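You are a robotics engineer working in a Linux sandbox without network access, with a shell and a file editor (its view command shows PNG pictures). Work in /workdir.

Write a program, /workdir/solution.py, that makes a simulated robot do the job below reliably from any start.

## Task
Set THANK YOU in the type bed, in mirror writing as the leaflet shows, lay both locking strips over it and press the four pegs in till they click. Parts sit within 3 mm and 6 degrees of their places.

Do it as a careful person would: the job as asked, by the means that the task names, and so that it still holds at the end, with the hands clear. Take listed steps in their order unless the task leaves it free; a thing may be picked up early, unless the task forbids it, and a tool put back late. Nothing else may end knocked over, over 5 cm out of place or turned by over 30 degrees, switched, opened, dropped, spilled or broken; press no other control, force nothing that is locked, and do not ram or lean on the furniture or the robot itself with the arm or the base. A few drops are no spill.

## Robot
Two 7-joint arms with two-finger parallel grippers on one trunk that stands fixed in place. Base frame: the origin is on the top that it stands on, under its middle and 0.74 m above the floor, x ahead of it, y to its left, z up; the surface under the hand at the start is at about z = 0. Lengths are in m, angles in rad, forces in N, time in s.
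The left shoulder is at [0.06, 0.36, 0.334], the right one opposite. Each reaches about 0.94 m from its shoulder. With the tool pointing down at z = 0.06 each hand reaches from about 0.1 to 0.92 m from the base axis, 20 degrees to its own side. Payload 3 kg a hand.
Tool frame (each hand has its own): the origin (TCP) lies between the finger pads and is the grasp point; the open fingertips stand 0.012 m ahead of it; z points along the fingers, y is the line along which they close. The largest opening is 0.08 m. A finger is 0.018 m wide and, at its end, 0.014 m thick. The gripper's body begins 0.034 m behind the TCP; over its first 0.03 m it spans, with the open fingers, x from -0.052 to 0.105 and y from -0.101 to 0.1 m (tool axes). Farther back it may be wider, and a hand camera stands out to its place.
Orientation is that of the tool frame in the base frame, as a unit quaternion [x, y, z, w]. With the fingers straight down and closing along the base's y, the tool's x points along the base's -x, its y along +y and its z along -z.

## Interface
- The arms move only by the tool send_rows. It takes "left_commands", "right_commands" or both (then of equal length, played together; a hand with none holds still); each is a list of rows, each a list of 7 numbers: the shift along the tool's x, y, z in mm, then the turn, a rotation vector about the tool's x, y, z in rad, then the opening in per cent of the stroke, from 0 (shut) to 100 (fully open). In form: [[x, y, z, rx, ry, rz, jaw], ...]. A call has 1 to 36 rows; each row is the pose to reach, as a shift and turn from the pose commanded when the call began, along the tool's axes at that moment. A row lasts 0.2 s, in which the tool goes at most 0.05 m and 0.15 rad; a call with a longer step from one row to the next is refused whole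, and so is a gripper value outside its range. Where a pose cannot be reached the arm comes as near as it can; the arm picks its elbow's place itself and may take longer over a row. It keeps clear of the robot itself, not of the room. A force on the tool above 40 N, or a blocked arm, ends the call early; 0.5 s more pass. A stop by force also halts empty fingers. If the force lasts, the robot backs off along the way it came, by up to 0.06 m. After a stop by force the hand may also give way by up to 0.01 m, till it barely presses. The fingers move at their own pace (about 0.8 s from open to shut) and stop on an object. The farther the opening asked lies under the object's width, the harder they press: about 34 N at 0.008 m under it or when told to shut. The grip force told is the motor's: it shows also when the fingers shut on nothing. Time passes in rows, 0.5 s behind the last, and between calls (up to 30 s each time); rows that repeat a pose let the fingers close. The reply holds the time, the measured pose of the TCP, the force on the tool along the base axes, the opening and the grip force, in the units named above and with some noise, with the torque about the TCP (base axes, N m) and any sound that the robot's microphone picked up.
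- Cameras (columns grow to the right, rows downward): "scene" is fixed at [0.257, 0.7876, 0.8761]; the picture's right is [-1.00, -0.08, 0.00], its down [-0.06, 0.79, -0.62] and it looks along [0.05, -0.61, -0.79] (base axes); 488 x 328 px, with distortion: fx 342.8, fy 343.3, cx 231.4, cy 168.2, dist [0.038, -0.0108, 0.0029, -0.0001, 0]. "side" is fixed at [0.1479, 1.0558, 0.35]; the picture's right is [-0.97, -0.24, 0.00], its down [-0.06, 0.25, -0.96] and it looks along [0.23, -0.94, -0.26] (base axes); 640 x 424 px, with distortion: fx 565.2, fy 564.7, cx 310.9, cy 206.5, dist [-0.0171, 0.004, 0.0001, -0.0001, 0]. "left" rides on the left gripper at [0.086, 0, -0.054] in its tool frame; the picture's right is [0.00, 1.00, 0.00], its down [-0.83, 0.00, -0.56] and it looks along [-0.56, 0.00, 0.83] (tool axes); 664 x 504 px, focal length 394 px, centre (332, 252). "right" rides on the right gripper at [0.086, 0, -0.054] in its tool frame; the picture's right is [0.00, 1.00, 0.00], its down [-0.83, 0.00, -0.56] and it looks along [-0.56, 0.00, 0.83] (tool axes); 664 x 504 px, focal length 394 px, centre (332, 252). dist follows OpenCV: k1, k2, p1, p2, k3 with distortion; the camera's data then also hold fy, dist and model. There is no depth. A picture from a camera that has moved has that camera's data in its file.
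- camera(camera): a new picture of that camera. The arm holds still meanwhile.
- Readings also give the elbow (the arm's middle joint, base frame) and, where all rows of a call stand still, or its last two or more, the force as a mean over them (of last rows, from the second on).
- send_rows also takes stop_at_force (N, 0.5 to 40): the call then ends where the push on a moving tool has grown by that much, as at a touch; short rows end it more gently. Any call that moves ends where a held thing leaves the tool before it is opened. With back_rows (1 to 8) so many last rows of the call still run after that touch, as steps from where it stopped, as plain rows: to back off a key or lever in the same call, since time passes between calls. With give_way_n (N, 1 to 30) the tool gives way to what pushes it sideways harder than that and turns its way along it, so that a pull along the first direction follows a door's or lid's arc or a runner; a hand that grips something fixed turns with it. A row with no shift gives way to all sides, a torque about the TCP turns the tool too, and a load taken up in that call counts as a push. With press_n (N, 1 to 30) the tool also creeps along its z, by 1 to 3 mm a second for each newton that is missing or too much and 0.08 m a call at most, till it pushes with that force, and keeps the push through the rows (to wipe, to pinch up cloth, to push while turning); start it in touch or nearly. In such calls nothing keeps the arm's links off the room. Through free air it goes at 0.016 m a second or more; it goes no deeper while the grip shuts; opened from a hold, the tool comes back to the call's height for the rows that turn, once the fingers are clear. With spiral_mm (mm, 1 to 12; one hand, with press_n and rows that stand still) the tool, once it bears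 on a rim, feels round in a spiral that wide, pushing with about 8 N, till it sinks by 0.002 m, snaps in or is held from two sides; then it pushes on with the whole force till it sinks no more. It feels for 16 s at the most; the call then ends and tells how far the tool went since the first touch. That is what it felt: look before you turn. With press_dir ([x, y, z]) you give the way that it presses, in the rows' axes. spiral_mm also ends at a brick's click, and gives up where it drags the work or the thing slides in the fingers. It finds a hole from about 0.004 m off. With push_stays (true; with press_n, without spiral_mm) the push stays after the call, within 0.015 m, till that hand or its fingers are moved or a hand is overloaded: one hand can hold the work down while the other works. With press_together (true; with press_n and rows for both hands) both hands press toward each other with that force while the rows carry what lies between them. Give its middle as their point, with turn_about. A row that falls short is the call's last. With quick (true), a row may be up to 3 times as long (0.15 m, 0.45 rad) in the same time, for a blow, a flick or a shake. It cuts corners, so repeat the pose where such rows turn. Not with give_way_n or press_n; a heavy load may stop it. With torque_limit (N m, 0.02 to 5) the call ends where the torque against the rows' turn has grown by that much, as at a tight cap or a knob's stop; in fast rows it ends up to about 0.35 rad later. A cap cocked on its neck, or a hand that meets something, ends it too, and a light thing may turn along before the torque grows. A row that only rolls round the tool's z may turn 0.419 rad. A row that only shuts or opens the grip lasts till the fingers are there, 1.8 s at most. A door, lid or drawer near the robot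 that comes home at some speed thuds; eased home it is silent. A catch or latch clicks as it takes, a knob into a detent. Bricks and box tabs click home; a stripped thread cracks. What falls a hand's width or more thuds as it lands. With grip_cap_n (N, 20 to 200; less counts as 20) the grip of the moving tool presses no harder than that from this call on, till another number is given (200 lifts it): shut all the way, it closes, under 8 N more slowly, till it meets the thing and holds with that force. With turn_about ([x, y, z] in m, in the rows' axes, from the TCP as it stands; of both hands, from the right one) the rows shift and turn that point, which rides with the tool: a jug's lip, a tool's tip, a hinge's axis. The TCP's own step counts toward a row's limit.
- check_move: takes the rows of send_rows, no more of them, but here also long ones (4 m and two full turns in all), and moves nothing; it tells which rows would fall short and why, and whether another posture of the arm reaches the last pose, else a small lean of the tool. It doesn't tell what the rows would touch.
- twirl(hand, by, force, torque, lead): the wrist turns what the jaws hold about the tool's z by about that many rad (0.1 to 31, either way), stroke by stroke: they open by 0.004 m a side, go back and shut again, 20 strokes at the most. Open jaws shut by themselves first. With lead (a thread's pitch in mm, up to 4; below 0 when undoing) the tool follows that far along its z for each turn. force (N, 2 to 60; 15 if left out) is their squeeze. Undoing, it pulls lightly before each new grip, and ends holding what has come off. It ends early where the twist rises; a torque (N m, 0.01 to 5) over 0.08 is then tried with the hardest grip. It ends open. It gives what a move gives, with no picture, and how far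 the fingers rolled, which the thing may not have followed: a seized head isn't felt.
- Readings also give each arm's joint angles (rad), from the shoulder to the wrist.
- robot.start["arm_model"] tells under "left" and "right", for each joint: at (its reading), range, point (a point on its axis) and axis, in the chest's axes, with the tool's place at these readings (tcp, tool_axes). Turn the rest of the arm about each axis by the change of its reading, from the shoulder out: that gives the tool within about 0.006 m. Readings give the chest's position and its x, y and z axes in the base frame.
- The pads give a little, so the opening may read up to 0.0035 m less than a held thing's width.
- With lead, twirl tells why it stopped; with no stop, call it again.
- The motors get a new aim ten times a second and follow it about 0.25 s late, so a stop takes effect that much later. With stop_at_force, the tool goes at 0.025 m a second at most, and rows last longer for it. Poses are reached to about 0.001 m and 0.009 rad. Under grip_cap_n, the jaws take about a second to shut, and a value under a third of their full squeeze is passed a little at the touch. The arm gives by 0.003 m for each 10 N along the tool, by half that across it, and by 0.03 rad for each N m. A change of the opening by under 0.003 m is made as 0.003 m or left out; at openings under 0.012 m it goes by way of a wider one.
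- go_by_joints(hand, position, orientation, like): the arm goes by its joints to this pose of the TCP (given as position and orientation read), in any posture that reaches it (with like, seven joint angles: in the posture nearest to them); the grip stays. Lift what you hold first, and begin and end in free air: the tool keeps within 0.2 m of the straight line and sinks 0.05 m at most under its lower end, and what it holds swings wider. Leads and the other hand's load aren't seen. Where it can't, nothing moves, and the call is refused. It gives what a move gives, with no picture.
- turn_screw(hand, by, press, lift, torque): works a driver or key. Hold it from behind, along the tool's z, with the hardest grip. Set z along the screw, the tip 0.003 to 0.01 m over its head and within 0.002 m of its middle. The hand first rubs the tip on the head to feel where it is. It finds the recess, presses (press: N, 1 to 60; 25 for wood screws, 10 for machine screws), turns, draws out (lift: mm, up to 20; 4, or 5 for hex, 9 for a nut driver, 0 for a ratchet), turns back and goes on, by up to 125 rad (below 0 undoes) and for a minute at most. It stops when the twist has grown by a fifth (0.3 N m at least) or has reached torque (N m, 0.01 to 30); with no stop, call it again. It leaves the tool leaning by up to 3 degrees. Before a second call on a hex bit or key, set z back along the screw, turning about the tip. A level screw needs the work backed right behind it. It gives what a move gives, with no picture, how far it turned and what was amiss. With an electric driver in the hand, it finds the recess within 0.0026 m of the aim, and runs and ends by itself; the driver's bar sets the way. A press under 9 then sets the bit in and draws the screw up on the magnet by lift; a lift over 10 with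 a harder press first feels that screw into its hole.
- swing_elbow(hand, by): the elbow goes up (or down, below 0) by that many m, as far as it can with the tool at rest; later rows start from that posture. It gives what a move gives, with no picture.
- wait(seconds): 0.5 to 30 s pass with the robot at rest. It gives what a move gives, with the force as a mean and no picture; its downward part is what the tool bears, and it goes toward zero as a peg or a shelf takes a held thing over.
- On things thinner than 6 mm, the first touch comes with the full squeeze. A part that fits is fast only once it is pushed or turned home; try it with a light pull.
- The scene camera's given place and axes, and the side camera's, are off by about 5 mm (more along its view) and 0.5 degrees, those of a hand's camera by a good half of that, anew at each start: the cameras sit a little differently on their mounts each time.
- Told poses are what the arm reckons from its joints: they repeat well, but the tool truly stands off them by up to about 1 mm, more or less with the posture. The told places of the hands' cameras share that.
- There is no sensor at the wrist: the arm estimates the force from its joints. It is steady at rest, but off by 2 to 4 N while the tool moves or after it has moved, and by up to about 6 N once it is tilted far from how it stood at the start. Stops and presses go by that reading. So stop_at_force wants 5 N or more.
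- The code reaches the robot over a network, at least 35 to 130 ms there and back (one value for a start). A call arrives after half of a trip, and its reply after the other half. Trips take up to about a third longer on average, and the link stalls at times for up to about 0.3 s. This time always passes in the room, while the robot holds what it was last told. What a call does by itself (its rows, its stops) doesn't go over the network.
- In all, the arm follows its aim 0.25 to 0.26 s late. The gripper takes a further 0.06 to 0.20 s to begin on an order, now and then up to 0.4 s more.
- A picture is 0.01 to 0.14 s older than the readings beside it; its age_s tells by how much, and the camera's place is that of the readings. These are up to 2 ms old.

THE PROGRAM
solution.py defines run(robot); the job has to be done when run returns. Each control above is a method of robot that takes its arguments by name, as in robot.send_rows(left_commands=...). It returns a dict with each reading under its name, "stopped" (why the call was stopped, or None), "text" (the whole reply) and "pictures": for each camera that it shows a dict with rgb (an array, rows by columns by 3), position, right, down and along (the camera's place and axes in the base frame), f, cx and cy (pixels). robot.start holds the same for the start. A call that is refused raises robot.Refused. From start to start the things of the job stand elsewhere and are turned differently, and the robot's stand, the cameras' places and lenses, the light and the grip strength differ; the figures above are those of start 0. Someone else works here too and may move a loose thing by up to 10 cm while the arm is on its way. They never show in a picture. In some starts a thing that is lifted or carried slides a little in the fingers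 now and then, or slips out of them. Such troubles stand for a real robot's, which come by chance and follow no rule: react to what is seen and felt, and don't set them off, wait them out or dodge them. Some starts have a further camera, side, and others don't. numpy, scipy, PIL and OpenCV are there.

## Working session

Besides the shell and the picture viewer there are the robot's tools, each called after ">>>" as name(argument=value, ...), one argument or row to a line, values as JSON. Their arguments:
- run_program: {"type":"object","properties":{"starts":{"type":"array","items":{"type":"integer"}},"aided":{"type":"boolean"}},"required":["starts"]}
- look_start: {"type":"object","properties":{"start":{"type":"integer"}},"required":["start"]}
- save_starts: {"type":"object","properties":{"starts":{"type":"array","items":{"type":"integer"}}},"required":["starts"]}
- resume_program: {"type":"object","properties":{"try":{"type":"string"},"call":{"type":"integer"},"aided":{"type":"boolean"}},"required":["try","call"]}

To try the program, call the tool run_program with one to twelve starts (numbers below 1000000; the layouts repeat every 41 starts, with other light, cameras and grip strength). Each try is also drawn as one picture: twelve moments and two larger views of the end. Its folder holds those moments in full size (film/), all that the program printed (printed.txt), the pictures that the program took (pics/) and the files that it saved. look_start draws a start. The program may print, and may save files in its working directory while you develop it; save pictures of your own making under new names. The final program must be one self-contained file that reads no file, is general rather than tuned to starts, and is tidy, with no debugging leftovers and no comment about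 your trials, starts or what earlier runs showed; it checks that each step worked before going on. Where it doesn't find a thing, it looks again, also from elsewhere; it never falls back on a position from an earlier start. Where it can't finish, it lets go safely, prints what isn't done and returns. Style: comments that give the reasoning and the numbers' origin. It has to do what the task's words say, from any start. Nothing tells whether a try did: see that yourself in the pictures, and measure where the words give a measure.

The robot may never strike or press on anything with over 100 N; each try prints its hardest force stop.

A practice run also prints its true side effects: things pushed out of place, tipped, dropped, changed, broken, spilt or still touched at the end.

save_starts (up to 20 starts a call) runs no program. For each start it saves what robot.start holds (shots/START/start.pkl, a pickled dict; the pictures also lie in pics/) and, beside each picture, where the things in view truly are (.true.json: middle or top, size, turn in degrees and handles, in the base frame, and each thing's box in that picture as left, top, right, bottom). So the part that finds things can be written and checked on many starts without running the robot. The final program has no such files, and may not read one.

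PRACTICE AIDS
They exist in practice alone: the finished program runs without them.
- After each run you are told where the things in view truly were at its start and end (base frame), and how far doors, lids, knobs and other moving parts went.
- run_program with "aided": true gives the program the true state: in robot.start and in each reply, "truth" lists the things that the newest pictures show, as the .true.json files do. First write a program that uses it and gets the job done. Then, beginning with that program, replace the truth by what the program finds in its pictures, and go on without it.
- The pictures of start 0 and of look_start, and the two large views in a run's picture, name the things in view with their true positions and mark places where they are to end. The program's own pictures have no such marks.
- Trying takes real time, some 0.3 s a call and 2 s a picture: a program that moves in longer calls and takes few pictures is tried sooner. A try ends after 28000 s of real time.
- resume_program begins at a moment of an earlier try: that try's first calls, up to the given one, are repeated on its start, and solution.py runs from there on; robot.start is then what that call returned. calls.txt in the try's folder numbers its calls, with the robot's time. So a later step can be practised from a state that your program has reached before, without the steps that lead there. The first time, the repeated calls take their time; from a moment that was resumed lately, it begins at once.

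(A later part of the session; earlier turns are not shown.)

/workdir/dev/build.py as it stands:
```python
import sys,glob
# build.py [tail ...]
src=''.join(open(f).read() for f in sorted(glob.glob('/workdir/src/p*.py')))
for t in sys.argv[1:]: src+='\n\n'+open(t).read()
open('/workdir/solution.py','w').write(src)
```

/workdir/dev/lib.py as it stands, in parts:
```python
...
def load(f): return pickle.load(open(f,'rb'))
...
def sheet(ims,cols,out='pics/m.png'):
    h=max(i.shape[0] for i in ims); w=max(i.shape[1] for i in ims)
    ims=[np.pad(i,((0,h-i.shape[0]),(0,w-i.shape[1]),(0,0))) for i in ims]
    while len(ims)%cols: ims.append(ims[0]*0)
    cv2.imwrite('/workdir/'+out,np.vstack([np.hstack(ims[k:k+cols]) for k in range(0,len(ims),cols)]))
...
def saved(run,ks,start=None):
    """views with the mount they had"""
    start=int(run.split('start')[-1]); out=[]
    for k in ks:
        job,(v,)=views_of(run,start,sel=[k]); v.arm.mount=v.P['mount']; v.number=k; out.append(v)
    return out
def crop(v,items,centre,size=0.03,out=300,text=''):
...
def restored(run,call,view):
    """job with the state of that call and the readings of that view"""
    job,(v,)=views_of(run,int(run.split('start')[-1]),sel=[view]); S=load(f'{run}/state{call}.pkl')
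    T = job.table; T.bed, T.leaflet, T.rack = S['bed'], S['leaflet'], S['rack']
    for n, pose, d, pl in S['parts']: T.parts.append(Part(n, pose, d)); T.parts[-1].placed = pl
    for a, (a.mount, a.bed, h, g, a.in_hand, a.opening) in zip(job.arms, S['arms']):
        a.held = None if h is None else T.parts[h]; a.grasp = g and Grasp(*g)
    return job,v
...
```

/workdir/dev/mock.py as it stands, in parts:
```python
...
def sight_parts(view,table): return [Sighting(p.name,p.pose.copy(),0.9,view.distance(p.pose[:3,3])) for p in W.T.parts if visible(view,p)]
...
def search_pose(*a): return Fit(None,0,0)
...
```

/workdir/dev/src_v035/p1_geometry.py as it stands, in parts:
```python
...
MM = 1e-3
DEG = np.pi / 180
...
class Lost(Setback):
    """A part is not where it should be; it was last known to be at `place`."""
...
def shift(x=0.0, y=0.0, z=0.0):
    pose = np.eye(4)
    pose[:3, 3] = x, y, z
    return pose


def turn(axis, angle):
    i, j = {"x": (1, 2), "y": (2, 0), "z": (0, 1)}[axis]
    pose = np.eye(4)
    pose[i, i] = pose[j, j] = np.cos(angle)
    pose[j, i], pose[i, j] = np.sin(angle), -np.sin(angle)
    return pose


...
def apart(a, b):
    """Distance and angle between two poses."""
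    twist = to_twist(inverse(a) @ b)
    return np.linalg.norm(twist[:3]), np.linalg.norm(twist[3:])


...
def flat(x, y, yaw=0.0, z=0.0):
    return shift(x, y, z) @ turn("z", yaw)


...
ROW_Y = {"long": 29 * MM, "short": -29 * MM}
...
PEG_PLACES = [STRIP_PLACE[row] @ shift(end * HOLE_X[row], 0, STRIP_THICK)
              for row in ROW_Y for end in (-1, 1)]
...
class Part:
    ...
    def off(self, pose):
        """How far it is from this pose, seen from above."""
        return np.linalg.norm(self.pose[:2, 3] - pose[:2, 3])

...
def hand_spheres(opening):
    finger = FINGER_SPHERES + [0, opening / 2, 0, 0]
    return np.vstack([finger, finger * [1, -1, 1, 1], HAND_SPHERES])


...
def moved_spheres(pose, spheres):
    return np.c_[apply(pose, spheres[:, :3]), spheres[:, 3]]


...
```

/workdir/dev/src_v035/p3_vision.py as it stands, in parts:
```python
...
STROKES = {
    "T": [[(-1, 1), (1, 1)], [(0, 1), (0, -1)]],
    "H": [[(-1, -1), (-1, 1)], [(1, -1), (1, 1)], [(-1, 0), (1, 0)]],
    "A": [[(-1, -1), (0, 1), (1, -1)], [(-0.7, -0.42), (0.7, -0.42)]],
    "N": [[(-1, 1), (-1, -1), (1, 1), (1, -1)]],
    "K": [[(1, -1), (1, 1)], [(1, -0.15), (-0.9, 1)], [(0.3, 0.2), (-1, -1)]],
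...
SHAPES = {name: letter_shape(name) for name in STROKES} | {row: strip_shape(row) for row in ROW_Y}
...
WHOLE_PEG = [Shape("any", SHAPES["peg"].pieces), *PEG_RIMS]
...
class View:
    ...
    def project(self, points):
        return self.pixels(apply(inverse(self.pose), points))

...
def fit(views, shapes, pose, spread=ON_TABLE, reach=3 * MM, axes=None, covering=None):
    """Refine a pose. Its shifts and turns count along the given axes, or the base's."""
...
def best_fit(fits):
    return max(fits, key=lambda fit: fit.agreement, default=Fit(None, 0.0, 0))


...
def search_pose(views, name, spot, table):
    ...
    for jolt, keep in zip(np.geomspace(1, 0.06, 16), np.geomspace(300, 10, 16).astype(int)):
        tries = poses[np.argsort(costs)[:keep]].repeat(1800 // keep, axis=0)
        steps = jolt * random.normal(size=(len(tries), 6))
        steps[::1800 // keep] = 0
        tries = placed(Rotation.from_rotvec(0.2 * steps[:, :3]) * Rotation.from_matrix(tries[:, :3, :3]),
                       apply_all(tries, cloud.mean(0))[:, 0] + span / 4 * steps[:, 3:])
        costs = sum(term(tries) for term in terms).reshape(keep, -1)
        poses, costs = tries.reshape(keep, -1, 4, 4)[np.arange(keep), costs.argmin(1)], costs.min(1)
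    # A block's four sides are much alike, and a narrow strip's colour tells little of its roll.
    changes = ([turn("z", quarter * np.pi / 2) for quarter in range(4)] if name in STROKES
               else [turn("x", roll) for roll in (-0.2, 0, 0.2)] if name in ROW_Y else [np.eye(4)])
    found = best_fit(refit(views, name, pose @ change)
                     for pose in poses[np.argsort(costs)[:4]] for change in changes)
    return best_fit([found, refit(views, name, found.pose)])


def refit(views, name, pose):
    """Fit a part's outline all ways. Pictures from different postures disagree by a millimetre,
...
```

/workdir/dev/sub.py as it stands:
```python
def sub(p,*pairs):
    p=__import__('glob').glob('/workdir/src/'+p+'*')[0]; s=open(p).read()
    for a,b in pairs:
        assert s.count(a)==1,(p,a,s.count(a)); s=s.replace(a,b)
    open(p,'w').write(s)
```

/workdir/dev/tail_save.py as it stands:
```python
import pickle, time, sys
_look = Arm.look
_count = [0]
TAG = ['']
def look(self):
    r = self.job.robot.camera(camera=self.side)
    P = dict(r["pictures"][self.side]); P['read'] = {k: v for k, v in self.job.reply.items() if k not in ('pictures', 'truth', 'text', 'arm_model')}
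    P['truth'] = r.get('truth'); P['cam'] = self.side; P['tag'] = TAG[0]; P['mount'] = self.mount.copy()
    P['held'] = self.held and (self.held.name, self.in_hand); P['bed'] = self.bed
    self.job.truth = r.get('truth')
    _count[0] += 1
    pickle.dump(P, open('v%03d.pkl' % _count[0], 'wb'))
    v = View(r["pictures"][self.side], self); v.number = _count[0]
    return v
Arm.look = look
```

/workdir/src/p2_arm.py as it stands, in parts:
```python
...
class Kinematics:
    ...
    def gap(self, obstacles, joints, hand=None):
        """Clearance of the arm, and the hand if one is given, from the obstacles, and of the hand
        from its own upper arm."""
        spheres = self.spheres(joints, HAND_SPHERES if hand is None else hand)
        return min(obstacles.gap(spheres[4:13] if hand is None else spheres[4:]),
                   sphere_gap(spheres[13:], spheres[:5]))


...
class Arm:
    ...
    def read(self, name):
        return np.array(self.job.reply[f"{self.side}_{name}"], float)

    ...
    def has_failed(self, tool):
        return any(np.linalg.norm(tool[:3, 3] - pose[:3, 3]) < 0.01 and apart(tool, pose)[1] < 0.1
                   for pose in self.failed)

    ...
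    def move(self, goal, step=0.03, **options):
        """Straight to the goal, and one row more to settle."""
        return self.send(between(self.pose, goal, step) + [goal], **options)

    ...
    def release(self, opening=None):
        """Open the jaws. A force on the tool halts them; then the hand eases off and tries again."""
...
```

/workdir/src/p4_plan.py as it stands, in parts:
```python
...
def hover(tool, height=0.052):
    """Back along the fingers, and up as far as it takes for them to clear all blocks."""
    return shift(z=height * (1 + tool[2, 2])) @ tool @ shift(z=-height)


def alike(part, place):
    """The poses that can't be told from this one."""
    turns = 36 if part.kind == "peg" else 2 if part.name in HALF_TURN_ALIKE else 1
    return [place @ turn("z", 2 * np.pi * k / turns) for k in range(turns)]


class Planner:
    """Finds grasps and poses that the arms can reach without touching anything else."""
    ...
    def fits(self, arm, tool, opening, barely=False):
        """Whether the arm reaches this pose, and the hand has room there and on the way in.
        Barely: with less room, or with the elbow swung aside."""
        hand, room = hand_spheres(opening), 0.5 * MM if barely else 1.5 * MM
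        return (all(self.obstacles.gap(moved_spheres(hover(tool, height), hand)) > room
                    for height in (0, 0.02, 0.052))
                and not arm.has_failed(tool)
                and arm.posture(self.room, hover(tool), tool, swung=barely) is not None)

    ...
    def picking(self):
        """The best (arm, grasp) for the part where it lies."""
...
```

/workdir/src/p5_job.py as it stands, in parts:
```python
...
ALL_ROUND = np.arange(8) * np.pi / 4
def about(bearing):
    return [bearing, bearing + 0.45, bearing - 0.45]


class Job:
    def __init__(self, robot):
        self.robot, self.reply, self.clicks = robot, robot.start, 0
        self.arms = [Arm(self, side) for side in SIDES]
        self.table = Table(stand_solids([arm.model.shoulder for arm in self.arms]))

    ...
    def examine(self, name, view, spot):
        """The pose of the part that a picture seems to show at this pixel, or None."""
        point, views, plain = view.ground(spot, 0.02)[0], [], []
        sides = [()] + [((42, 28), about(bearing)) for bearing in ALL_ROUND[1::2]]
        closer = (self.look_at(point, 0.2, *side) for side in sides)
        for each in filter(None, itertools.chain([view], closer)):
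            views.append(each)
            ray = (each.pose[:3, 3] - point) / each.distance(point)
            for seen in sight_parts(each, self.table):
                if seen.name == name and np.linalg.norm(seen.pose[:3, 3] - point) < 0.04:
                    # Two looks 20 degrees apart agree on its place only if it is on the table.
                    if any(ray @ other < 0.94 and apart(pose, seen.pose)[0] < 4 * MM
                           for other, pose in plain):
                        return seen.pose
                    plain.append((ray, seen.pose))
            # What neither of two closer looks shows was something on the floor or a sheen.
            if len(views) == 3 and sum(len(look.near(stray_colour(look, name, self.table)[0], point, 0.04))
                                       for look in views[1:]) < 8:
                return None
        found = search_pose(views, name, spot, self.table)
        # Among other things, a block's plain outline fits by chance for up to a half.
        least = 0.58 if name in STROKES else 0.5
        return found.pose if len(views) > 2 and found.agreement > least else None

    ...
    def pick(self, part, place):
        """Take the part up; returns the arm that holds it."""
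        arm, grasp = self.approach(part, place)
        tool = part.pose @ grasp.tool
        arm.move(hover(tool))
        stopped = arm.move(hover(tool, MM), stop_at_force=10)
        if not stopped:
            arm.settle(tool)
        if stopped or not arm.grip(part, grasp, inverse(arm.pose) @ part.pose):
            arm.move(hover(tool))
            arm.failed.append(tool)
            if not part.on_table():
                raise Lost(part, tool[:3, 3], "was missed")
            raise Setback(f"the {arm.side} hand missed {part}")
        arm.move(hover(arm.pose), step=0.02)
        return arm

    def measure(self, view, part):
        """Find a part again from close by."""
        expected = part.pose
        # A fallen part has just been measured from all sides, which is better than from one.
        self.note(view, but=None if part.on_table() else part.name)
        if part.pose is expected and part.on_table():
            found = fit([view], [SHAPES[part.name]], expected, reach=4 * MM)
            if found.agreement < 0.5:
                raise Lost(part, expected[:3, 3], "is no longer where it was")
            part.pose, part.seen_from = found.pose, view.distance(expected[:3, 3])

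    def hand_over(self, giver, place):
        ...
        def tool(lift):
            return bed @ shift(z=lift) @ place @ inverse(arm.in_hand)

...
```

```bash
cd /workdir && sed -n 414,456p runs/037_start50/log.txt | cut -c1-230; grep -n "#473" -A32 runs/037_start55/log.txt | cut -c1-200 | head -44; sed -n 30,80p dev/lib.py
```

```text
      #483 t690.1 send_rows right {'stop_at_force': 22} [339.1 -90.2  61.7] F [0.4 0.2 2.3] w0.0 {'heard': 'snap'} the force on the tool changed by as much as was asked; the c
      #485 t694.5 send_rows right {'stop_at_force': 18} [338.2 -90.5  58.5] F [-2.  -0.3  2.7] w0.0  the force on the tool changed by as much as was asked; the c
    -> True 
#486 bring  peg <[-60. -29.  34.] [-0.  0.  0.]>
  #486 pick  peg<[ 437.5 -334.5    9. ] [-34.3   0.   90. ]> <[-60. -29.  34.] [-0.  0.  0.]>
    #486 picking 
      -> (right, Grasp(skew w27 <[-5.   2.5 -0. ] [180.  -55.7 -90. ]>)) 0.2s
    #490 measure  view85 peg<[ 437.5 -334.5    9. ] [-34.3   0.   90. ]>
    #493 t703.7 send_rows right {'stop_at_force': 10} [ 439.  -332.5   15.4] F [-1.   0.9  1. ] w38.0  
    #495 grip right peg<[ 437.7 -334.7    9. ] [-33.5   0.   90. ]> Grasp(skew w27 <[-5.   2.5 -0. ] [180.  -55.7 -90. ]>) <[2.2 1.2 4.8] [124.2  -0.2 -89.9]>
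      -> True 
    #497 t708.0 send_rows right {} [ 439.9 -332.3   14.9] F [ 2.7  2.1 -3.5] w30.0  the force on the tool passed its limit at 49 N (the readings
    -> right 
  #497 put_down  right <[-60. -29.  34.] [-0.  0.  0.]>
    #497 resting  right
      -> <[ 397.2 -360.3    9. ] [-79.3   0.   90. ]> 0.1s
    ODD joints 0.73 stopped (right hand): the force on the tool passed its limit at 46 N (the readings are from after the stop); the commanded pose is now the measured one
    #498 t709.2 go_by_joints right {} [ 439.5 -332.3   15.2] F [1.4 2.2 1.4] w30.0  the force on the tool passed its limit at 46 N (the readings
    !! Setback the right hand did not get there: stopped (right hand): the force on the tool passed its limit at 46 N (the readings are from after the stop); the commanded pose is now the measured one
  #498 put_down  right <[-60. -29.  34.] [-0.  0.  0.]>
    #498 resting  right
      -> <[ 398.3 -361.9    9. ] [-34.3   0.   90. ]> 0.1s
    ODD joints 0.26 stopped (right hand): the force on the tool passed its limit at 47 N (the readings are from after the stop); the commanded pose is now the measured one
    #499 t710.3 go_by_joints right {} [ 439.5 -332.3   15.2] F [1.1 2.9 3.1] w30.0  the force on the tool passed its limit at 47 N (the readings
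    !! Setback the right hand did not get there: stopped (right hand): the force on the tool passed its limit at 47 N (the readings are from after the stop); the commanded pose is now the measured one
  #499 put_down  right <[-60. -29.  34.] [-0.  0.  0.]>
    #499 resting  right
      -> <[ 491.1 -357.8    9. ] [145.7   0.   90. ]> 0.0s
    ODD joints 2.51 stopped (right hand): the force on the tool passed its limit at 55 N (the readings are from after the stop); the commanded pose is now the measured one
    #500 t712.5 go_by_joints right {} [ 430.3 -336.3   15.7] F [-2.7  1.  -1.2] w24.3  the force on the tool passed its limit at 55 N (the readings
    !! Setback the right hand did not get there: stopped (right hand): the force on the tool passed its limit at 55 N (the readings are from after the stop); the commanded pose is now the measured one
  #500 put_down  right <[-60. -29.  34.] [-0.  0.  0.]>
    #500 resting  right
      -> <[ 431.1 -387.7    9. ] [145.7   0.   90. ]> 0.1s
    #504 t719.7 send_rows right {'stop_at_force': 8} [ 429.4 -389.6   19.6] F [-0.1  1.1  1.8] w24.3  
    #505 t721.5 send_rows right {'stop_at_force': 6} [ 430.  -390.7   14.8] F [-1.1  2.4  5.4] w24.3  
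  #507 pick  peg<[ 431.1 -387.7    9. ] [145.7   0.   90. ]> <[-60. -29.  34.] [-0.  0.  0.]>
    #507 picking 
      -> (right, Grasp(lower w8 <[ -5.   0. -11.] [-0.  0. 90.]>)) 0.0s
    #511 measure  view87 peg<[ 431.1 -387.7    9. ] [145.7   0.   90. ]>
    #514 t736.7 send_rows right {'stop_at_force': 10} [ 440.5 -394.6   15.3] F [-0.8  0.7  1.9] w19.4  
    #517 grip right peg<[ 430.6 -389.9    9. ] [152.9   0.   90. ]> Grasp(lower w8 <[ -5.   0. -11.] [-0.  0. 90.]>) <[-11.4  -0.3   4.2] [  0.4  -0.  -90.1]>
      -> True 
392:#473 bring  peg <[-60. -29.  34.] [-0.  0.  0.]>
393:  #473 pick  peg<[382.9 143.    9. ] [ -8.1 -10.   90. ]> <[-60. -29.  34.] [-0.  0.  0.]>
394:    #473 picking 
395-      -> (left, Grasp(upper w18 <[-4.9 -0.9 10.5] [-170.    0.  -90.]>)) 0.1s
396-    #477 measure  view80 peg<[382.9 143.    9. ] [ -8.1 -10.   90. ]>
397-      fit (view80) brass moved [-1.7  0.3  0. ] [-0.7 -0.1  0. ] 0.38 52
398-      !! Lost a peg is no longer where it was
399-    !! Lost a peg is no longer where it was
400-  #477 search  peg [0.4 0.1 0. ]
401-    #479 examine  peg view81 [325.9 247.6]
402-      -> <[382.  139.2   9. ] [10.5  0.  90. ]> 
403-    -> peg<[382.  139.2   9. ] [10.5  0.  90. ]> 
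404-  #483 pick  peg<[382.  139.2   9. ] [10.5  0.  90. ]> <[-60. -29.  34.] [-0.  0.  0.]>
405-    #483 picking 
406-      -> (left, Grasp(upper w18 <[-5.   0.  10.5] [180.   0. -90.]>)) 0.1s
407-    #487 measure  view84 peg<[382.  139.2   9. ] [10.5  0.  90. ]>
408-      fit (view84) brass moved [-0.5  1.7  0. ] [-2.2  0.   0. ] 0.30 50
409-      !! Lost a peg is no longer where it was
410-    !! Lost a peg is no longer where it was
411-  #487 search  peg [0.4 0.1 0. ]
412-    #489 examine  peg view85 [331.  244.6]
413-      -> <[382.2 139.3   9. ] [10.  0. 90.]> 
414-    -> peg<[382.2 139.3   9. ] [10.  0. 90.]> 
415-  #493 pick  peg<[382.2 139.3   9. ] [10.  0. 90.]> <[-60. -29.  34.] [-0.  0.  0.]>
416-    #493 picking 
417-      -> (left, Grasp(upper w18 <[-5.   0.  10.5] [180.   0. -90.]>)) 0.1s
418-    #497 measure  view88 peg<[382.2 139.3   9. ] [10.  0. 90.]>
419-      fit (view88) brass moved [-1.2  2.3  0. ] [ 3.3  0.  -0. ] 0.33 52
420-      !! Lost a peg is no longer where it was
421-    !! Lost a peg is no longer where it was
422-  #497 search  peg [0.4 0.1 0. ]
423-    #499 examine  peg view89 [330.7 245.4]
424-      -> <[382.2 139.2   9. ] [11.2  0.  90. ]> 
425-    -> peg<[382.2 139.2   9. ] [11.2  0.  90. ]> 
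426-  #503 pick  peg<[382.2 139.2   9. ] [11.2  0.  90. ]> <[-60. -29.  34.] [-0.  0.  0.]>
def short(n): return n[7].upper() if 'block' in n else n.split()[0] if 'strip' in n else 'peg' if 'peg' in n else n
def prepared(run,s):
    job,V=views_of(run,s)
    job.table.bed=bed=best_fit(find_bed(v) for v in V[:4]).pose; ag=[]
    for arm in job.arms:
        vs=[v for v in V if v.arm is arm and v.clear(v.project(bed[:3,3])) and v.distance(bed[:3,3])>0.2]
        if vs: c=fit_mount(arm,vs,bed); ag.append((len(vs),round(float(c.agreement),2))); arm.bed=c.pose
    job.table.leaflet=find_leaflet(V[:2],bed).pose
    return job,V,ag
def compare(v,S):
    """rows: name, status, errors"""
    out=[]; used=set()
    for t in v.P['truth']:
        n=short(t['name'])
        if n not in SHAPES: continue
        c=np.array(t['centre']); top=c+[0,0,0.018*(n in STROKES)]
        mid=lambda s:apply(s.pose,[0,0,0])[:2]
        near=[k for k,s in enumerate(S) if np.linalg.norm(mid(s)-c[:2])<0.015]
        if not near:
            L=t['size'][0]/2 if n in ROW_Y else 0.012; a=t['yaw']*DEG
            pts=[top+L*np.array([np.cos(a),np.sin(a),0])*k+0.013*j*np.array([-np.sin(a),np.cos(a),0]) for k in(-1,0,1) for j in(-1,1)]
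            if v.clear(v.project(pts)).all(): out.append((n,'MISS',round(v.distance(c),2),0,0,0,c))
            continue
        s=S[near[0]]; used.add(near[0])
        if n=='peg': z=s.pose[:3,2]; dy=wrap(2*(np.arctan2(z[1],z[0])-t['yaw']*DEG))/2
        else:
            dy=wrap(heading(s.pose)-t['yaw']*DEG)
            if n in HALF_TURN_ALIKE: dy=wrap(2*dy)/2
        out.append((n,'ok' if s.name==n else 'WRONG '+s.name,round(s.distance,2),round(float(s.agreement),2),round(float(np.linalg.norm(mid(s)-c[:2])*1000),1),round(float(dy/DEG),1),c))
    for k,s in enumerate(S):
        if k not in used: out.append((s.name,'FALSE',round(s.distance,2),round(float(s.agreement),2),0,0,s.pose[:3,3]))
    return out
def saved(run,ks,start=None):
    """views with the mount they had"""
    start=int(run.split('start')[-1]); out=[]
    for k in ks:
        job,(v,)=views_of(run,start,sel=[k]); v.arm.mount=v.P['mount']; v.number=k; out.append(v)
    return out
def crop(v,items,centre,size=0.03,out=300,text=''):
    c=v.project(centre); r=size*v.focal/v.distance(centre); sc=out/(2*r)
    M=np.array([[sc,0,-(c[0]-r)*sc],[0,sc,-(c[1]-r)*sc]])
    im=cv2.warpAffine(np.ascontiguousarray(v.P['rgb'][...,::-1]),M,(out,out),flags=cv2.INTER_CUBIC)
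    h=cv2.warpAffine(v.hidden.astype(np.uint8),M,(out,out),flags=0)
    cv2.drawContours(im,cv2.findContours(h,cv2.RETR_LIST,cv2.CHAIN_APPROX_NONE)[0],-1,(255,255,0),1)
    for shapes,pose in items:
        loc=inverse(v.pose)@pose
        for sh in shapes:
            p,n,e,f=find_edges(v,sh,loc,2,v.hidden)
            u=v.pixels(apply(loc,p)); miss=abs(((u-e)*n).sum(1))
            for a,m,ff in zip(u@M[:,:2].T+M[:,2],miss,f): cv2.circle(im,tuple(np.round(a).astype(int)),1,(255,0,0) if ff and m<max(1,0.35e-3*v.focal/v.distance(centre)) else (0,255,255),-1)
    cv2.putText(im,text,(3,14),0,0.5,(255,255,255),1)
```

```bash
cd /workdir && python - <<'E'
exec(open('dev/lib.py').read())
V=saved('runs/036_start44'.replace('036_start44','037_start55'),[80,81,82,83,84])
c=np.array([.383,.143,.012])
ims=[crop(v,[],c,0.04,300,str(v.number)) for v in V]
W=saved('runs/037_start50',[85,86,87])
c=np.array([.4375,-.3345,.009])
ims+=[crop(v,[],c,0.09,300,str(v.number)) for v in W]
sheet(ims,4)
import json
for t in json.load(open(sorted(glob.glob('shots/14/pics/*scene.true.json'))[0]))['things']:
    if 'peg' in t['name']: print(t)
E
grep -n "rack" runs/037_start50/log.txt | head -3
```

```text
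{'name': 'locking peg', 'centre': [0.302, -0.07, 0.009], 'size': [0.018, 0.018, 0.024], 'yaw': 117.0, 'tilt': 90, 'foot_top_z': [0.0, 0.018], 'box': [262, 141, 268, 148]}
{'name': 'locking peg', 'centre': [0.187, -0.207, 0.009], 'size': [0.018, 0.018, 0.024], 'yaw': 52.0, 'tilt': 90, 'foot_top_z': [0.0, 0.018], 'box': [311, 125, 319, 131]}
{'name': 'locking peg', 'centre': [0.383, 0.143, 0.012], 'size': [0.018, 0.018, 0.024], 'yaw': -6.0, 'tilt': 111, 'foot_top_z': [-0.001, 0.025], 'box': [205, 180, 214, 187]}
{'name': 'locking peg', 'centre': [0.597, -0.155, 0.009], 'size': [0.018, 0.018, 0.024], 'yaw': 63.0, 'tilt': 90, 'foot_top_z': [0.0, 0.018], 'box': [188, 103, 195, 109]}
```

View /workdir/pics/m.png

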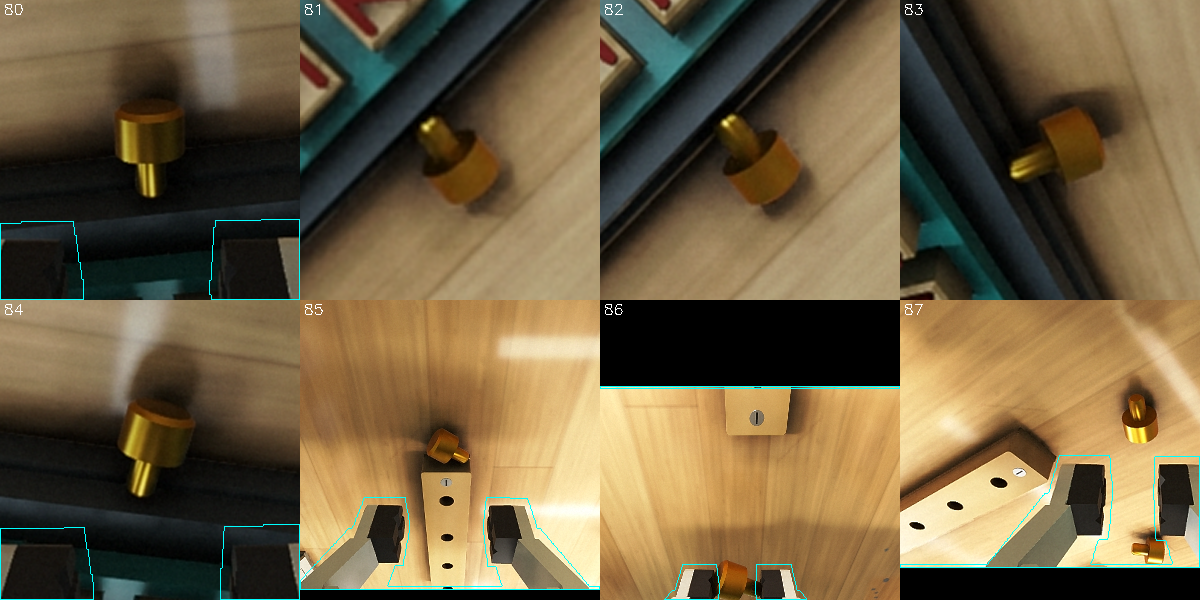

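```bash
cd /workdir && sed -n 80,120p dev/lib.py; cat dev/tail_log.py | head -90; ls runs/037_start55/*.pkl | grep -v '/v[0-9]' | head -5
```

```text
    cv2.putText(im,text,(3,14),0,0.5,(255,255,255),1)
    return im
def restored(run,call,view):
    """job with the state of that call and the readings of that view"""
    job,(v,)=views_of(run,int(run.split('start')[-1]),sel=[view]); S=load(f'{run}/state{call}.pkl')
    T = job.table; T.bed, T.leaflet, T.rack = S['bed'], S['leaflet'], S['rack']
    for n, pose, d, pl in S['parts']: T.parts.append(Part(n, pose, d)); T.parts[-1].placed = pl
    for a, (a.mount, a.bed, h, g, a.in_hand, a.opening) in zip(job.arms, S['arms']):
        a.held = None if h is None else T.parts[h]; a.grasp = g and Grasp(*g)
    return job,v
def tags(run):
    return [(int(f[-7:-4]),P['tag'],P['cam'],P['read']['time_s']) for f in sorted(glob.glob(run+'/v*.pkl')) for P in [load(f)]]
import functools, traceback
np.set_printoptions(precision=1, suppress=True, linewidth=200)
_log = open('log.txt', 'w', buffering=1); _jlog = open('joints.txt', 'w', buffering=1); _depth = [0]; _calls = [0]; _J = [None]
def _fmt(a):
    if isinstance(a, np.ndarray) and a.shape == (4, 4):
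        return f"<{a[:3, 3] * 1000} {np.degrees(Rotation.from_matrix(a[:3, :3]).as_euler('ZXY'))}>"
    if isinstance(a, Part): return f"{a.name}{_fmt(a.pose)}"
    if isinstance(a, Arm): return a.side
    if isinstance(a, View): return f"view{a.number}"
    if isinstance(a, Fit): return f"Fit({_fmt(a.pose)} {a.agreement:.2f} {a.seen})"
    if isinstance(a, Grasp): return f"Grasp({a.hold} w{a.width * 1000:.0f} {_fmt(a.tool)})"
    if isinstance(a, list) and a and isinstance(a[0], tuple): return f'[{len(a)} steps]'
    if isinstance(a, (list, tuple)): return '(' + ', '.join(_fmt(x) for x in a[:5]) + ')'
    if isinstance(a, np.ndarray) and a.size > 6: return 'array'
    if isinstance(a, float): return f"{a:.4g}"
    if isinstance(a, (Job, Planner)): return ''
    return str(a)
def L(*a): print('  ' * _depth[0] + ' '.join(map(_fmt, a)), file=_log)
def _snap(job):
    T = job.table; P = T.parts
    pickle.dump(dict(parts=[(p.name, p.pose, p.seen_from, p.placed) for p in P], bed=T.bed, leaflet=T.leaflet, rack=T.rack,
        arms=[(a.mount, a.bed, P.index(a.held) if a.held else None, a.grasp and tuple(a.grasp), a.in_hand, a.opening) for a in job.arms]), open(f'state{_calls[0]}.pkl', 'wb'))
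def _restore(job, S):
    T = job.table; T.bed, T.leaflet, T.rack = S['bed'], S['leaflet'], S['rack']
    for n, pose, d, pl in S['parts']: T.parts.append(Part(n, pose, d)); T.parts[-1].placed = pl
    for a, (a.mount, a.bed, h, g, a.in_hand, a.opening) in zip(job.arms, S['arms']):
        a.held = None if h is None else T.parts[h]; a.grasp = g and Grasp(*g)
def _trace(cls, name):
    f = getattr(cls, name)
    @functools.wraps(f)
    def g(*a, **k):
        if cls is Job and name in ('bring', 'search', 'pick', 'set_part', 'hand_over', 'put_down', 'inspect'): _snap(a[0])
        L(f'#{_calls[0]}', name, *a); _depth[0] += 1; TAG[0] = name; t = time.time()
        try:
            r = f(*a, **k)
            if r is not None: L('->', r, f'{time.time() - t:.1f}s' if cls is Planner else '')
            return r
        except BaseException as e:
            L('!!', type(e).__name__, e); raise
        finally: _depth[0] -= 1
    setattr(cls, name, g)
for _n in [n for n in vars(Job) if not n.startswith('_') and n not in ('call', 'note', 'look_at', 'do', 'first_look', 'measure_bed', 'measure_held', 'do_step', 'approach', 'scan')]: _trace(Job, _n)
for _n in ('picking', 'resting', 'meeting'): _trace(Planner, _n)
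for _n in ('park', 'grip'): _trace(Arm, _n)
_fit = fit
def fit(views, shapes, pose, *a, **k):
    r = _fit(views, shapes, pose, *a, **k)
    if sys._getframe(1).f_code.co_name in vars(Job):
        L('fit', views, shapes[0].colour, 'moved', (r.pose[:3, 3] - pose[:3, 3]) * 1000, np.degrees(to_twist(inverse(pose) @ r.pose)[3:]), f'{r.agreement:.2f}', r.seen)
    return r
_best_fit = best_fit
def best_fit(fits):
    r = _best_fit(fits); who = sys._getframe(1).f_code.co_name
    if who in ('best', 'press') and r.pose is not None: L('   best', who, r)
    return r
_mh = Job.measure_held
def _measure_held(self, arm, view, **k):
    r = _mh(self, arm, view, **k); L('   in hand', view, 'ok' if r else 'UNSEEN', 'off grasp', to_twist(arm.in_hand @ arm.grasp.tool) * [1e3, 1e3, 1e3, 57.3, 57.3, 57.3]); return r
Job.measure_held = _measure_held
_sp = search_pose
def search_pose(views, name, spot, table):
    t = time.time(); r = _sp(views, name, spot, table); L('search_pose', [v.number for v in views][:5], name, spot, r if r.pose is not None else None, f'{time.time() - t:.1f}s')
    pickle.dump(([v.number for v in views], name, spot, table.bed, table.leaflet, [(p.name, p.pose) for p in table.parts]), open(f'search{views[0].number}_{views[-1].number}.pkl', 'wb')); return r
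_T0 = time.time()
class _Spy:
    def __init__(s, r): s._r = r; s._last = r.start
    def __getattr__(s, n):
        v = getattr(s._r, n)
        if n in ('start', 'Refused'): return v
        def g(**k):
            _calls[0] += 1
            if time.time() - _T0 > 2400: raise SystemError('real time is up')
            before = s._last; cpu = time.process_time() - s.__dict__.get('_cpu', 0)
            if cpu > 8: L(f'#{_calls[0]} CPU {cpu:.0f}')
            try: r = v(**k)
            except s._r.Refused as e:
                L(f'#{_calls[0]} REFUSED', n, str(e)[:200]); raise
            finally: s._cpu = time.process_time()
            if 'time_s' in r and 'left_position' in r: s._last = r
            if n == 'go_by_joints':
                h = k['hand']; dq = abs(np.array(k['like']) - before[h + '_joint angles']).max(); d = np.linalg.norm(np.array(k['position']) - before[h + '_position'])
                took = r['time_s'] - before['time_s']; qerr = abs(np.array(k['like']) - r[h + '_joint angles']).max()
                print(_calls[0], h, f'dq {dq:.2f} d {d:.2f} took {took - cpu:.1f} qerr {qerr:.2f}', np.array(k['like']).round(2).tolist(), file=_jlog)
                if not r['stopped'] and qerr < 0.15: return r
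                L('ODD joints', f'{qerr:.2f}', r['stopped'])
            side = 'left' if 'left_commands' in k or k.get('hand') == 'left' else 'right'
            opts = {a: b for a, b in k.items() if a in ('press_n', 'spiral_mm', 'stop_at_force')}
            odd = {a[-11:]: b for a, b in r.items() if any(w in a for w in ('sound', 'heard', 'first touch', 'microphone'))}
            if n == 'check_move':
                if 'every row is in reach' not in r['text']: L(f'#{_calls[0]} check', side, len(k[side + '_commands']), r['text'].split('(')[-1][:80].replace('\n', ' '))
runs/037_start55/state102.pkl
runs/037_start55/state118.pkl
runs/037_start55/state131.pkl
runs/037_start55/state143.pkl
runs/037_start55/state159.pkl
```

```bash
cd /workdir && python - <<'E'
exec(open('dev/sub.py').read())
sub('p5',('''        self.robot, self.reply, self.clicks = robot, robot.start, 0
''','''        self.robot, self.reply, self.clicks = robot, robot.start, 0
        self.missed = []   # the places where a part was looked for in vain
'''),
('''        sides = [()] + [((42, 28), about(bearing)) for bearing in ALL_ROUND[1::2]]
''','''        # What turns up where it was missed does not lie as it seems to: it may lean on something.
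        misread = any(np.linalg.norm(point - place) < 0.03 for place in self.missed)
        sides = [()] + [((42, 28), about(bearing)) for bearing in ALL_ROUND[1::2]]
'''),
('''                    if any(ray @ other < 0.94 and apart(pose, seen.pose)[0] < 4 * MM
                           for other, pose in plain):''','''                    if not misread and any(ray @ other < 0.94 and apart(pose, seen.pose)[0] < 4 * MM
                                           for other, pose in plain):'''),
('''        found = search_pose(views, name, spot, self.table)
''','''        found = best_fit([search_pose(views, name, spot, self.table)]
                         + [refit(views, name, pose) for _, pose in plain])
'''),
('''            if found.agreement < 0.5:
                raise Lost(part, expected''','''            if found.agreement < 0.5:
                self.missed.append(expected[:3, 3])
                view.arm.failed.append(view.tool)
                raise Lost(part, expected'''),
('''        arm.move(hover(arm.pose), step=0.02)
        return arm
''','''        # A part weighs next to nothing: what pulls back is something fixed, caught in the jaws.
        if arm.move(hover(arm.pose), step=0.02, stop_at_force=15):
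            arm.move(tool, stop_at_force=6)
            arm.release()
            arm.move(hover(tool))
            arm.failed.append(tool)
            raise Lost(part, tool[:3, 3], "would not come up")
        return arm
'''))
sub('p4',('''        """Whether the arm reaches this pose, and the hand has room there and on the way in.
        Barely: with less room, or with the elbow swung aside."""
        hand, room = hand_spheres(opening), 0.5 * MM if barely else 1.5 * MM
        return (all(self.obstacles.gap(moved_spheres(hover(tool, height), hand)) > room
                    for height in (0, 0.02, 0.052))
                and not arm.has_failed(tool)
''','''        """Whether the arm reaches this pose, and the hand has room there, on the way in and to
        shut. Barely: with less room, or with the elbow swung aside."""
        stages = [(0, opening), (0.02, opening), (0.052, opening), (0, opening - 12 * MM)]
        return (all(self.obstacles.gap(moved_spheres(hover(tool, height), hand_spheres(jaws)))
                    > (0.5 * MM if barely else 1.5 * MM) for height, jaws in stages)
                and not arm.has_failed(tool) and not arm.has_failed(hover(tool))
'''))
E
python - <<'E'
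import os; os.chdir('/workdir')
exec(open('dev/lib.py').read())
job,v=restored('runs/037_start55',477,81)
V=saved('runs/037_start55',[81,82,83,80,84])
c=np.array([.383,.143,.012])
def show(f): z=f.pose[:3,2]; print(f.pose[:3,3]*1000,'yaw',np.degrees(np.arctan2(z[1],z[0])),'tilt',np.degrees(np.arccos(z[2])),f.agreement)
show(search_pose(V,'peg',V[0].project(c),job.table))
for v in V:
    for s in sight_parts(v,job.table):
        if s.name=='peg' and np.linalg.norm(s.pose[:3,3]-c)<0.03: print(v.number); show(s); show(refit(V,'peg',s.pose))
job,v=restored('runs/037_start50',486,85)
p=min(job.table.parts,key=lambda p:p.off(shift(.4375,-.3345)))
a,g=Planner(job,p,PEG_PLACES[2]).picking(); print(a.side,g.hold,g.width,(p.pose@g.tool))
E
```

```text
[383.55  142.357  11.729] yaw -7.195556861299759 tilt 130.66840985264602 0.5492551770165603
81
[383.579 141.877   8.157] yaw -3.96917553794824 tilt 65.0 0.8627450980392157
[383.514 142.398   8.469] yaw -5.303510556338301 tilt 64.63514072940092 0.5474154476605457
82
[383.483 142.403   8.157] yaw -6.854413165963173 tilt 65.0 0.8571428571428571
[383.547 142.468   8.364] yaw -5.014540770995505 tilt 64.64266680257568 0.5432635836629142
83
[382.001 139.16    9.   ] yaw 10.49505784815683 tilt 90.0 0.6491228070175439
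[383.155 140.304  10.487] yaw 9.762869224945682 tilt 100.14660580838948 0.39217744839361757
right skew 0.017563256152350826 [[-0.    -1.    -0.     0.442]
 [-1.    -0.     0.    -0.339]
 [ 0.    -0.    -1.     0.026]
 [ 0.     0.     0.     1.   ]]
```

```bash
cd /workdir && python - <<'E'
exec(open('dev/lib.py').read())
job,v=restored('runs/037_start55',477,81)
V=saved('runs/037_start55',[81,82,83,80,84])
c=np.array([.383,.143,.012])
def show(f): z=f.pose[:3,2]; print(f.pose[:3,3]*1000,'yaw',np.degrees(np.arctan2(z[1],z[0])).round(),'tilt',np.degrees(np.arccos(z[2])).round(),round(f.agreement,2))
T=flat(.383,.143,-6*DEG,.012)@turn('y',111*DEG)
r=refit(V,'peg',T); show(r)
s=search_pose(V,'peg',V[0].project(c),job.table); show(s)
for v in V: print([round(fit([v],sh,p,(MM,)*3+(0.03,)*3,1.5*MM).agreement,2) for p in (T,s.pose,flat(.3835,.1424,-5*DEG,.0084)@turn('y',65*DEG)) for sh in ([SHAPES['peg']],WHOLE_PEG)])
sheet([crop(v,[([SHAPES['peg']],p)],c,0.022,250,str(v.number)) for p in (T,s.pose) for v in V],5)
E
```

```text
[383.307 142.468  12.705] yaw -5.0 tilt 111.0 0.66
[383.55  142.357  11.729] yaw -7.0 tilt 131.0 0.55
[np.float64(0.82), np.float64(0.67), np.float64(0.78), np.float64(0.73), np.float64(0.8), np.float64(0.7)]
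[np.float64(0.73), np.float64(0.64), np.float64(0.73), np.float64(0.65), np.float64(0.84), np.float64(0.67)]
[np.float64(0.54), np.float64(0.59), np.float64(0.39), np.float64(0.53), np.float64(0.24), np.float64(0.24)]
[np.float64(0.57), np.float64(0.91), np.float64(0.48), np.float64(0.58), np.float64(0.35), np.float64(0.42)]
[np.float64(0.66), np.float64(0.86), np.float64(0.45), np.float64(0.58), np.float64(0.42), np.float64(0.31)]
```

View /workdir/pics/m.png

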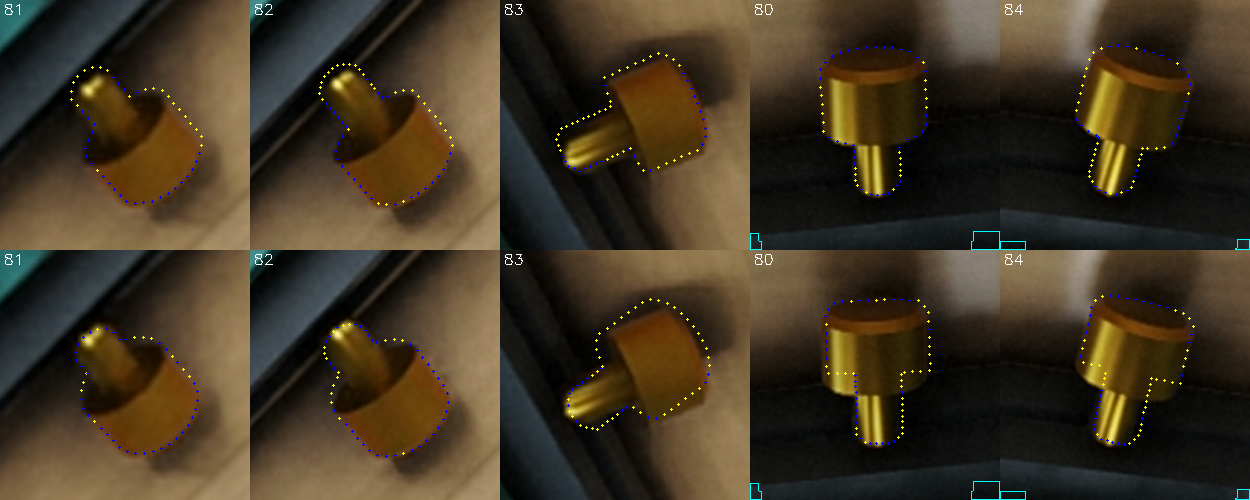

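```bash
cd /workdir && python - <<'E'
exec(open('dev/sub.py').read())
sub('p3',('''    # A block's four sides are much alike, and a narrow strip's colour tells little of its roll.
    changes = ([turn("z", quarter * np.pi / 2) for quarter in range(4)] if name in STROKES
               else [turn("x", roll) for roll in (-0.2, 0, 0.2)] if name in ROW_Y else [np.eye(4)])
''','''    # A block's four sides are much alike. The colour tells little of a narrow strip's roll or
    # of a shiny peg's slope.
    changes = ([turn("z", quarter * np.pi / 2) for quarter in range(4)] if name in STROKES
               else [turn("x", roll) for roll in (-0.2, 0, 0.2)] if name in ROW_Y
               else [np.eye(4)] + [turn(axis, tilt) for axis in "xy" for tilt in (-0.35, 0.35)])
'''))
E
python - <<'E'
import os; os.chdir('/workdir')
exec(open('dev/lib.py').read())
job,v=restored('runs/037_start55',477,81)
V=saved('runs/037_start55',[81,82,83,80,84])
c=np.array([.383,.143,.012])
def show(f): z=f.pose[:3,2]; print(f.pose[:3,3]*1000,'yaw',np.degrees(np.arctan2(z[1],z[0])).round(),'tilt',np.degrees(np.arccos(z[2])).round(),round(f.agreement,2))
t=time.time(); s=search_pose(V,'peg',V[0].project(c),job.table); show(s); print(time.time()-t)
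E
python dev/build.py dev/tail_save.py dev/tail_log.py
```

```text
[383.321 142.444  12.681] yaw -5.0 tilt 110.0 0.68
4.488523721694946
```

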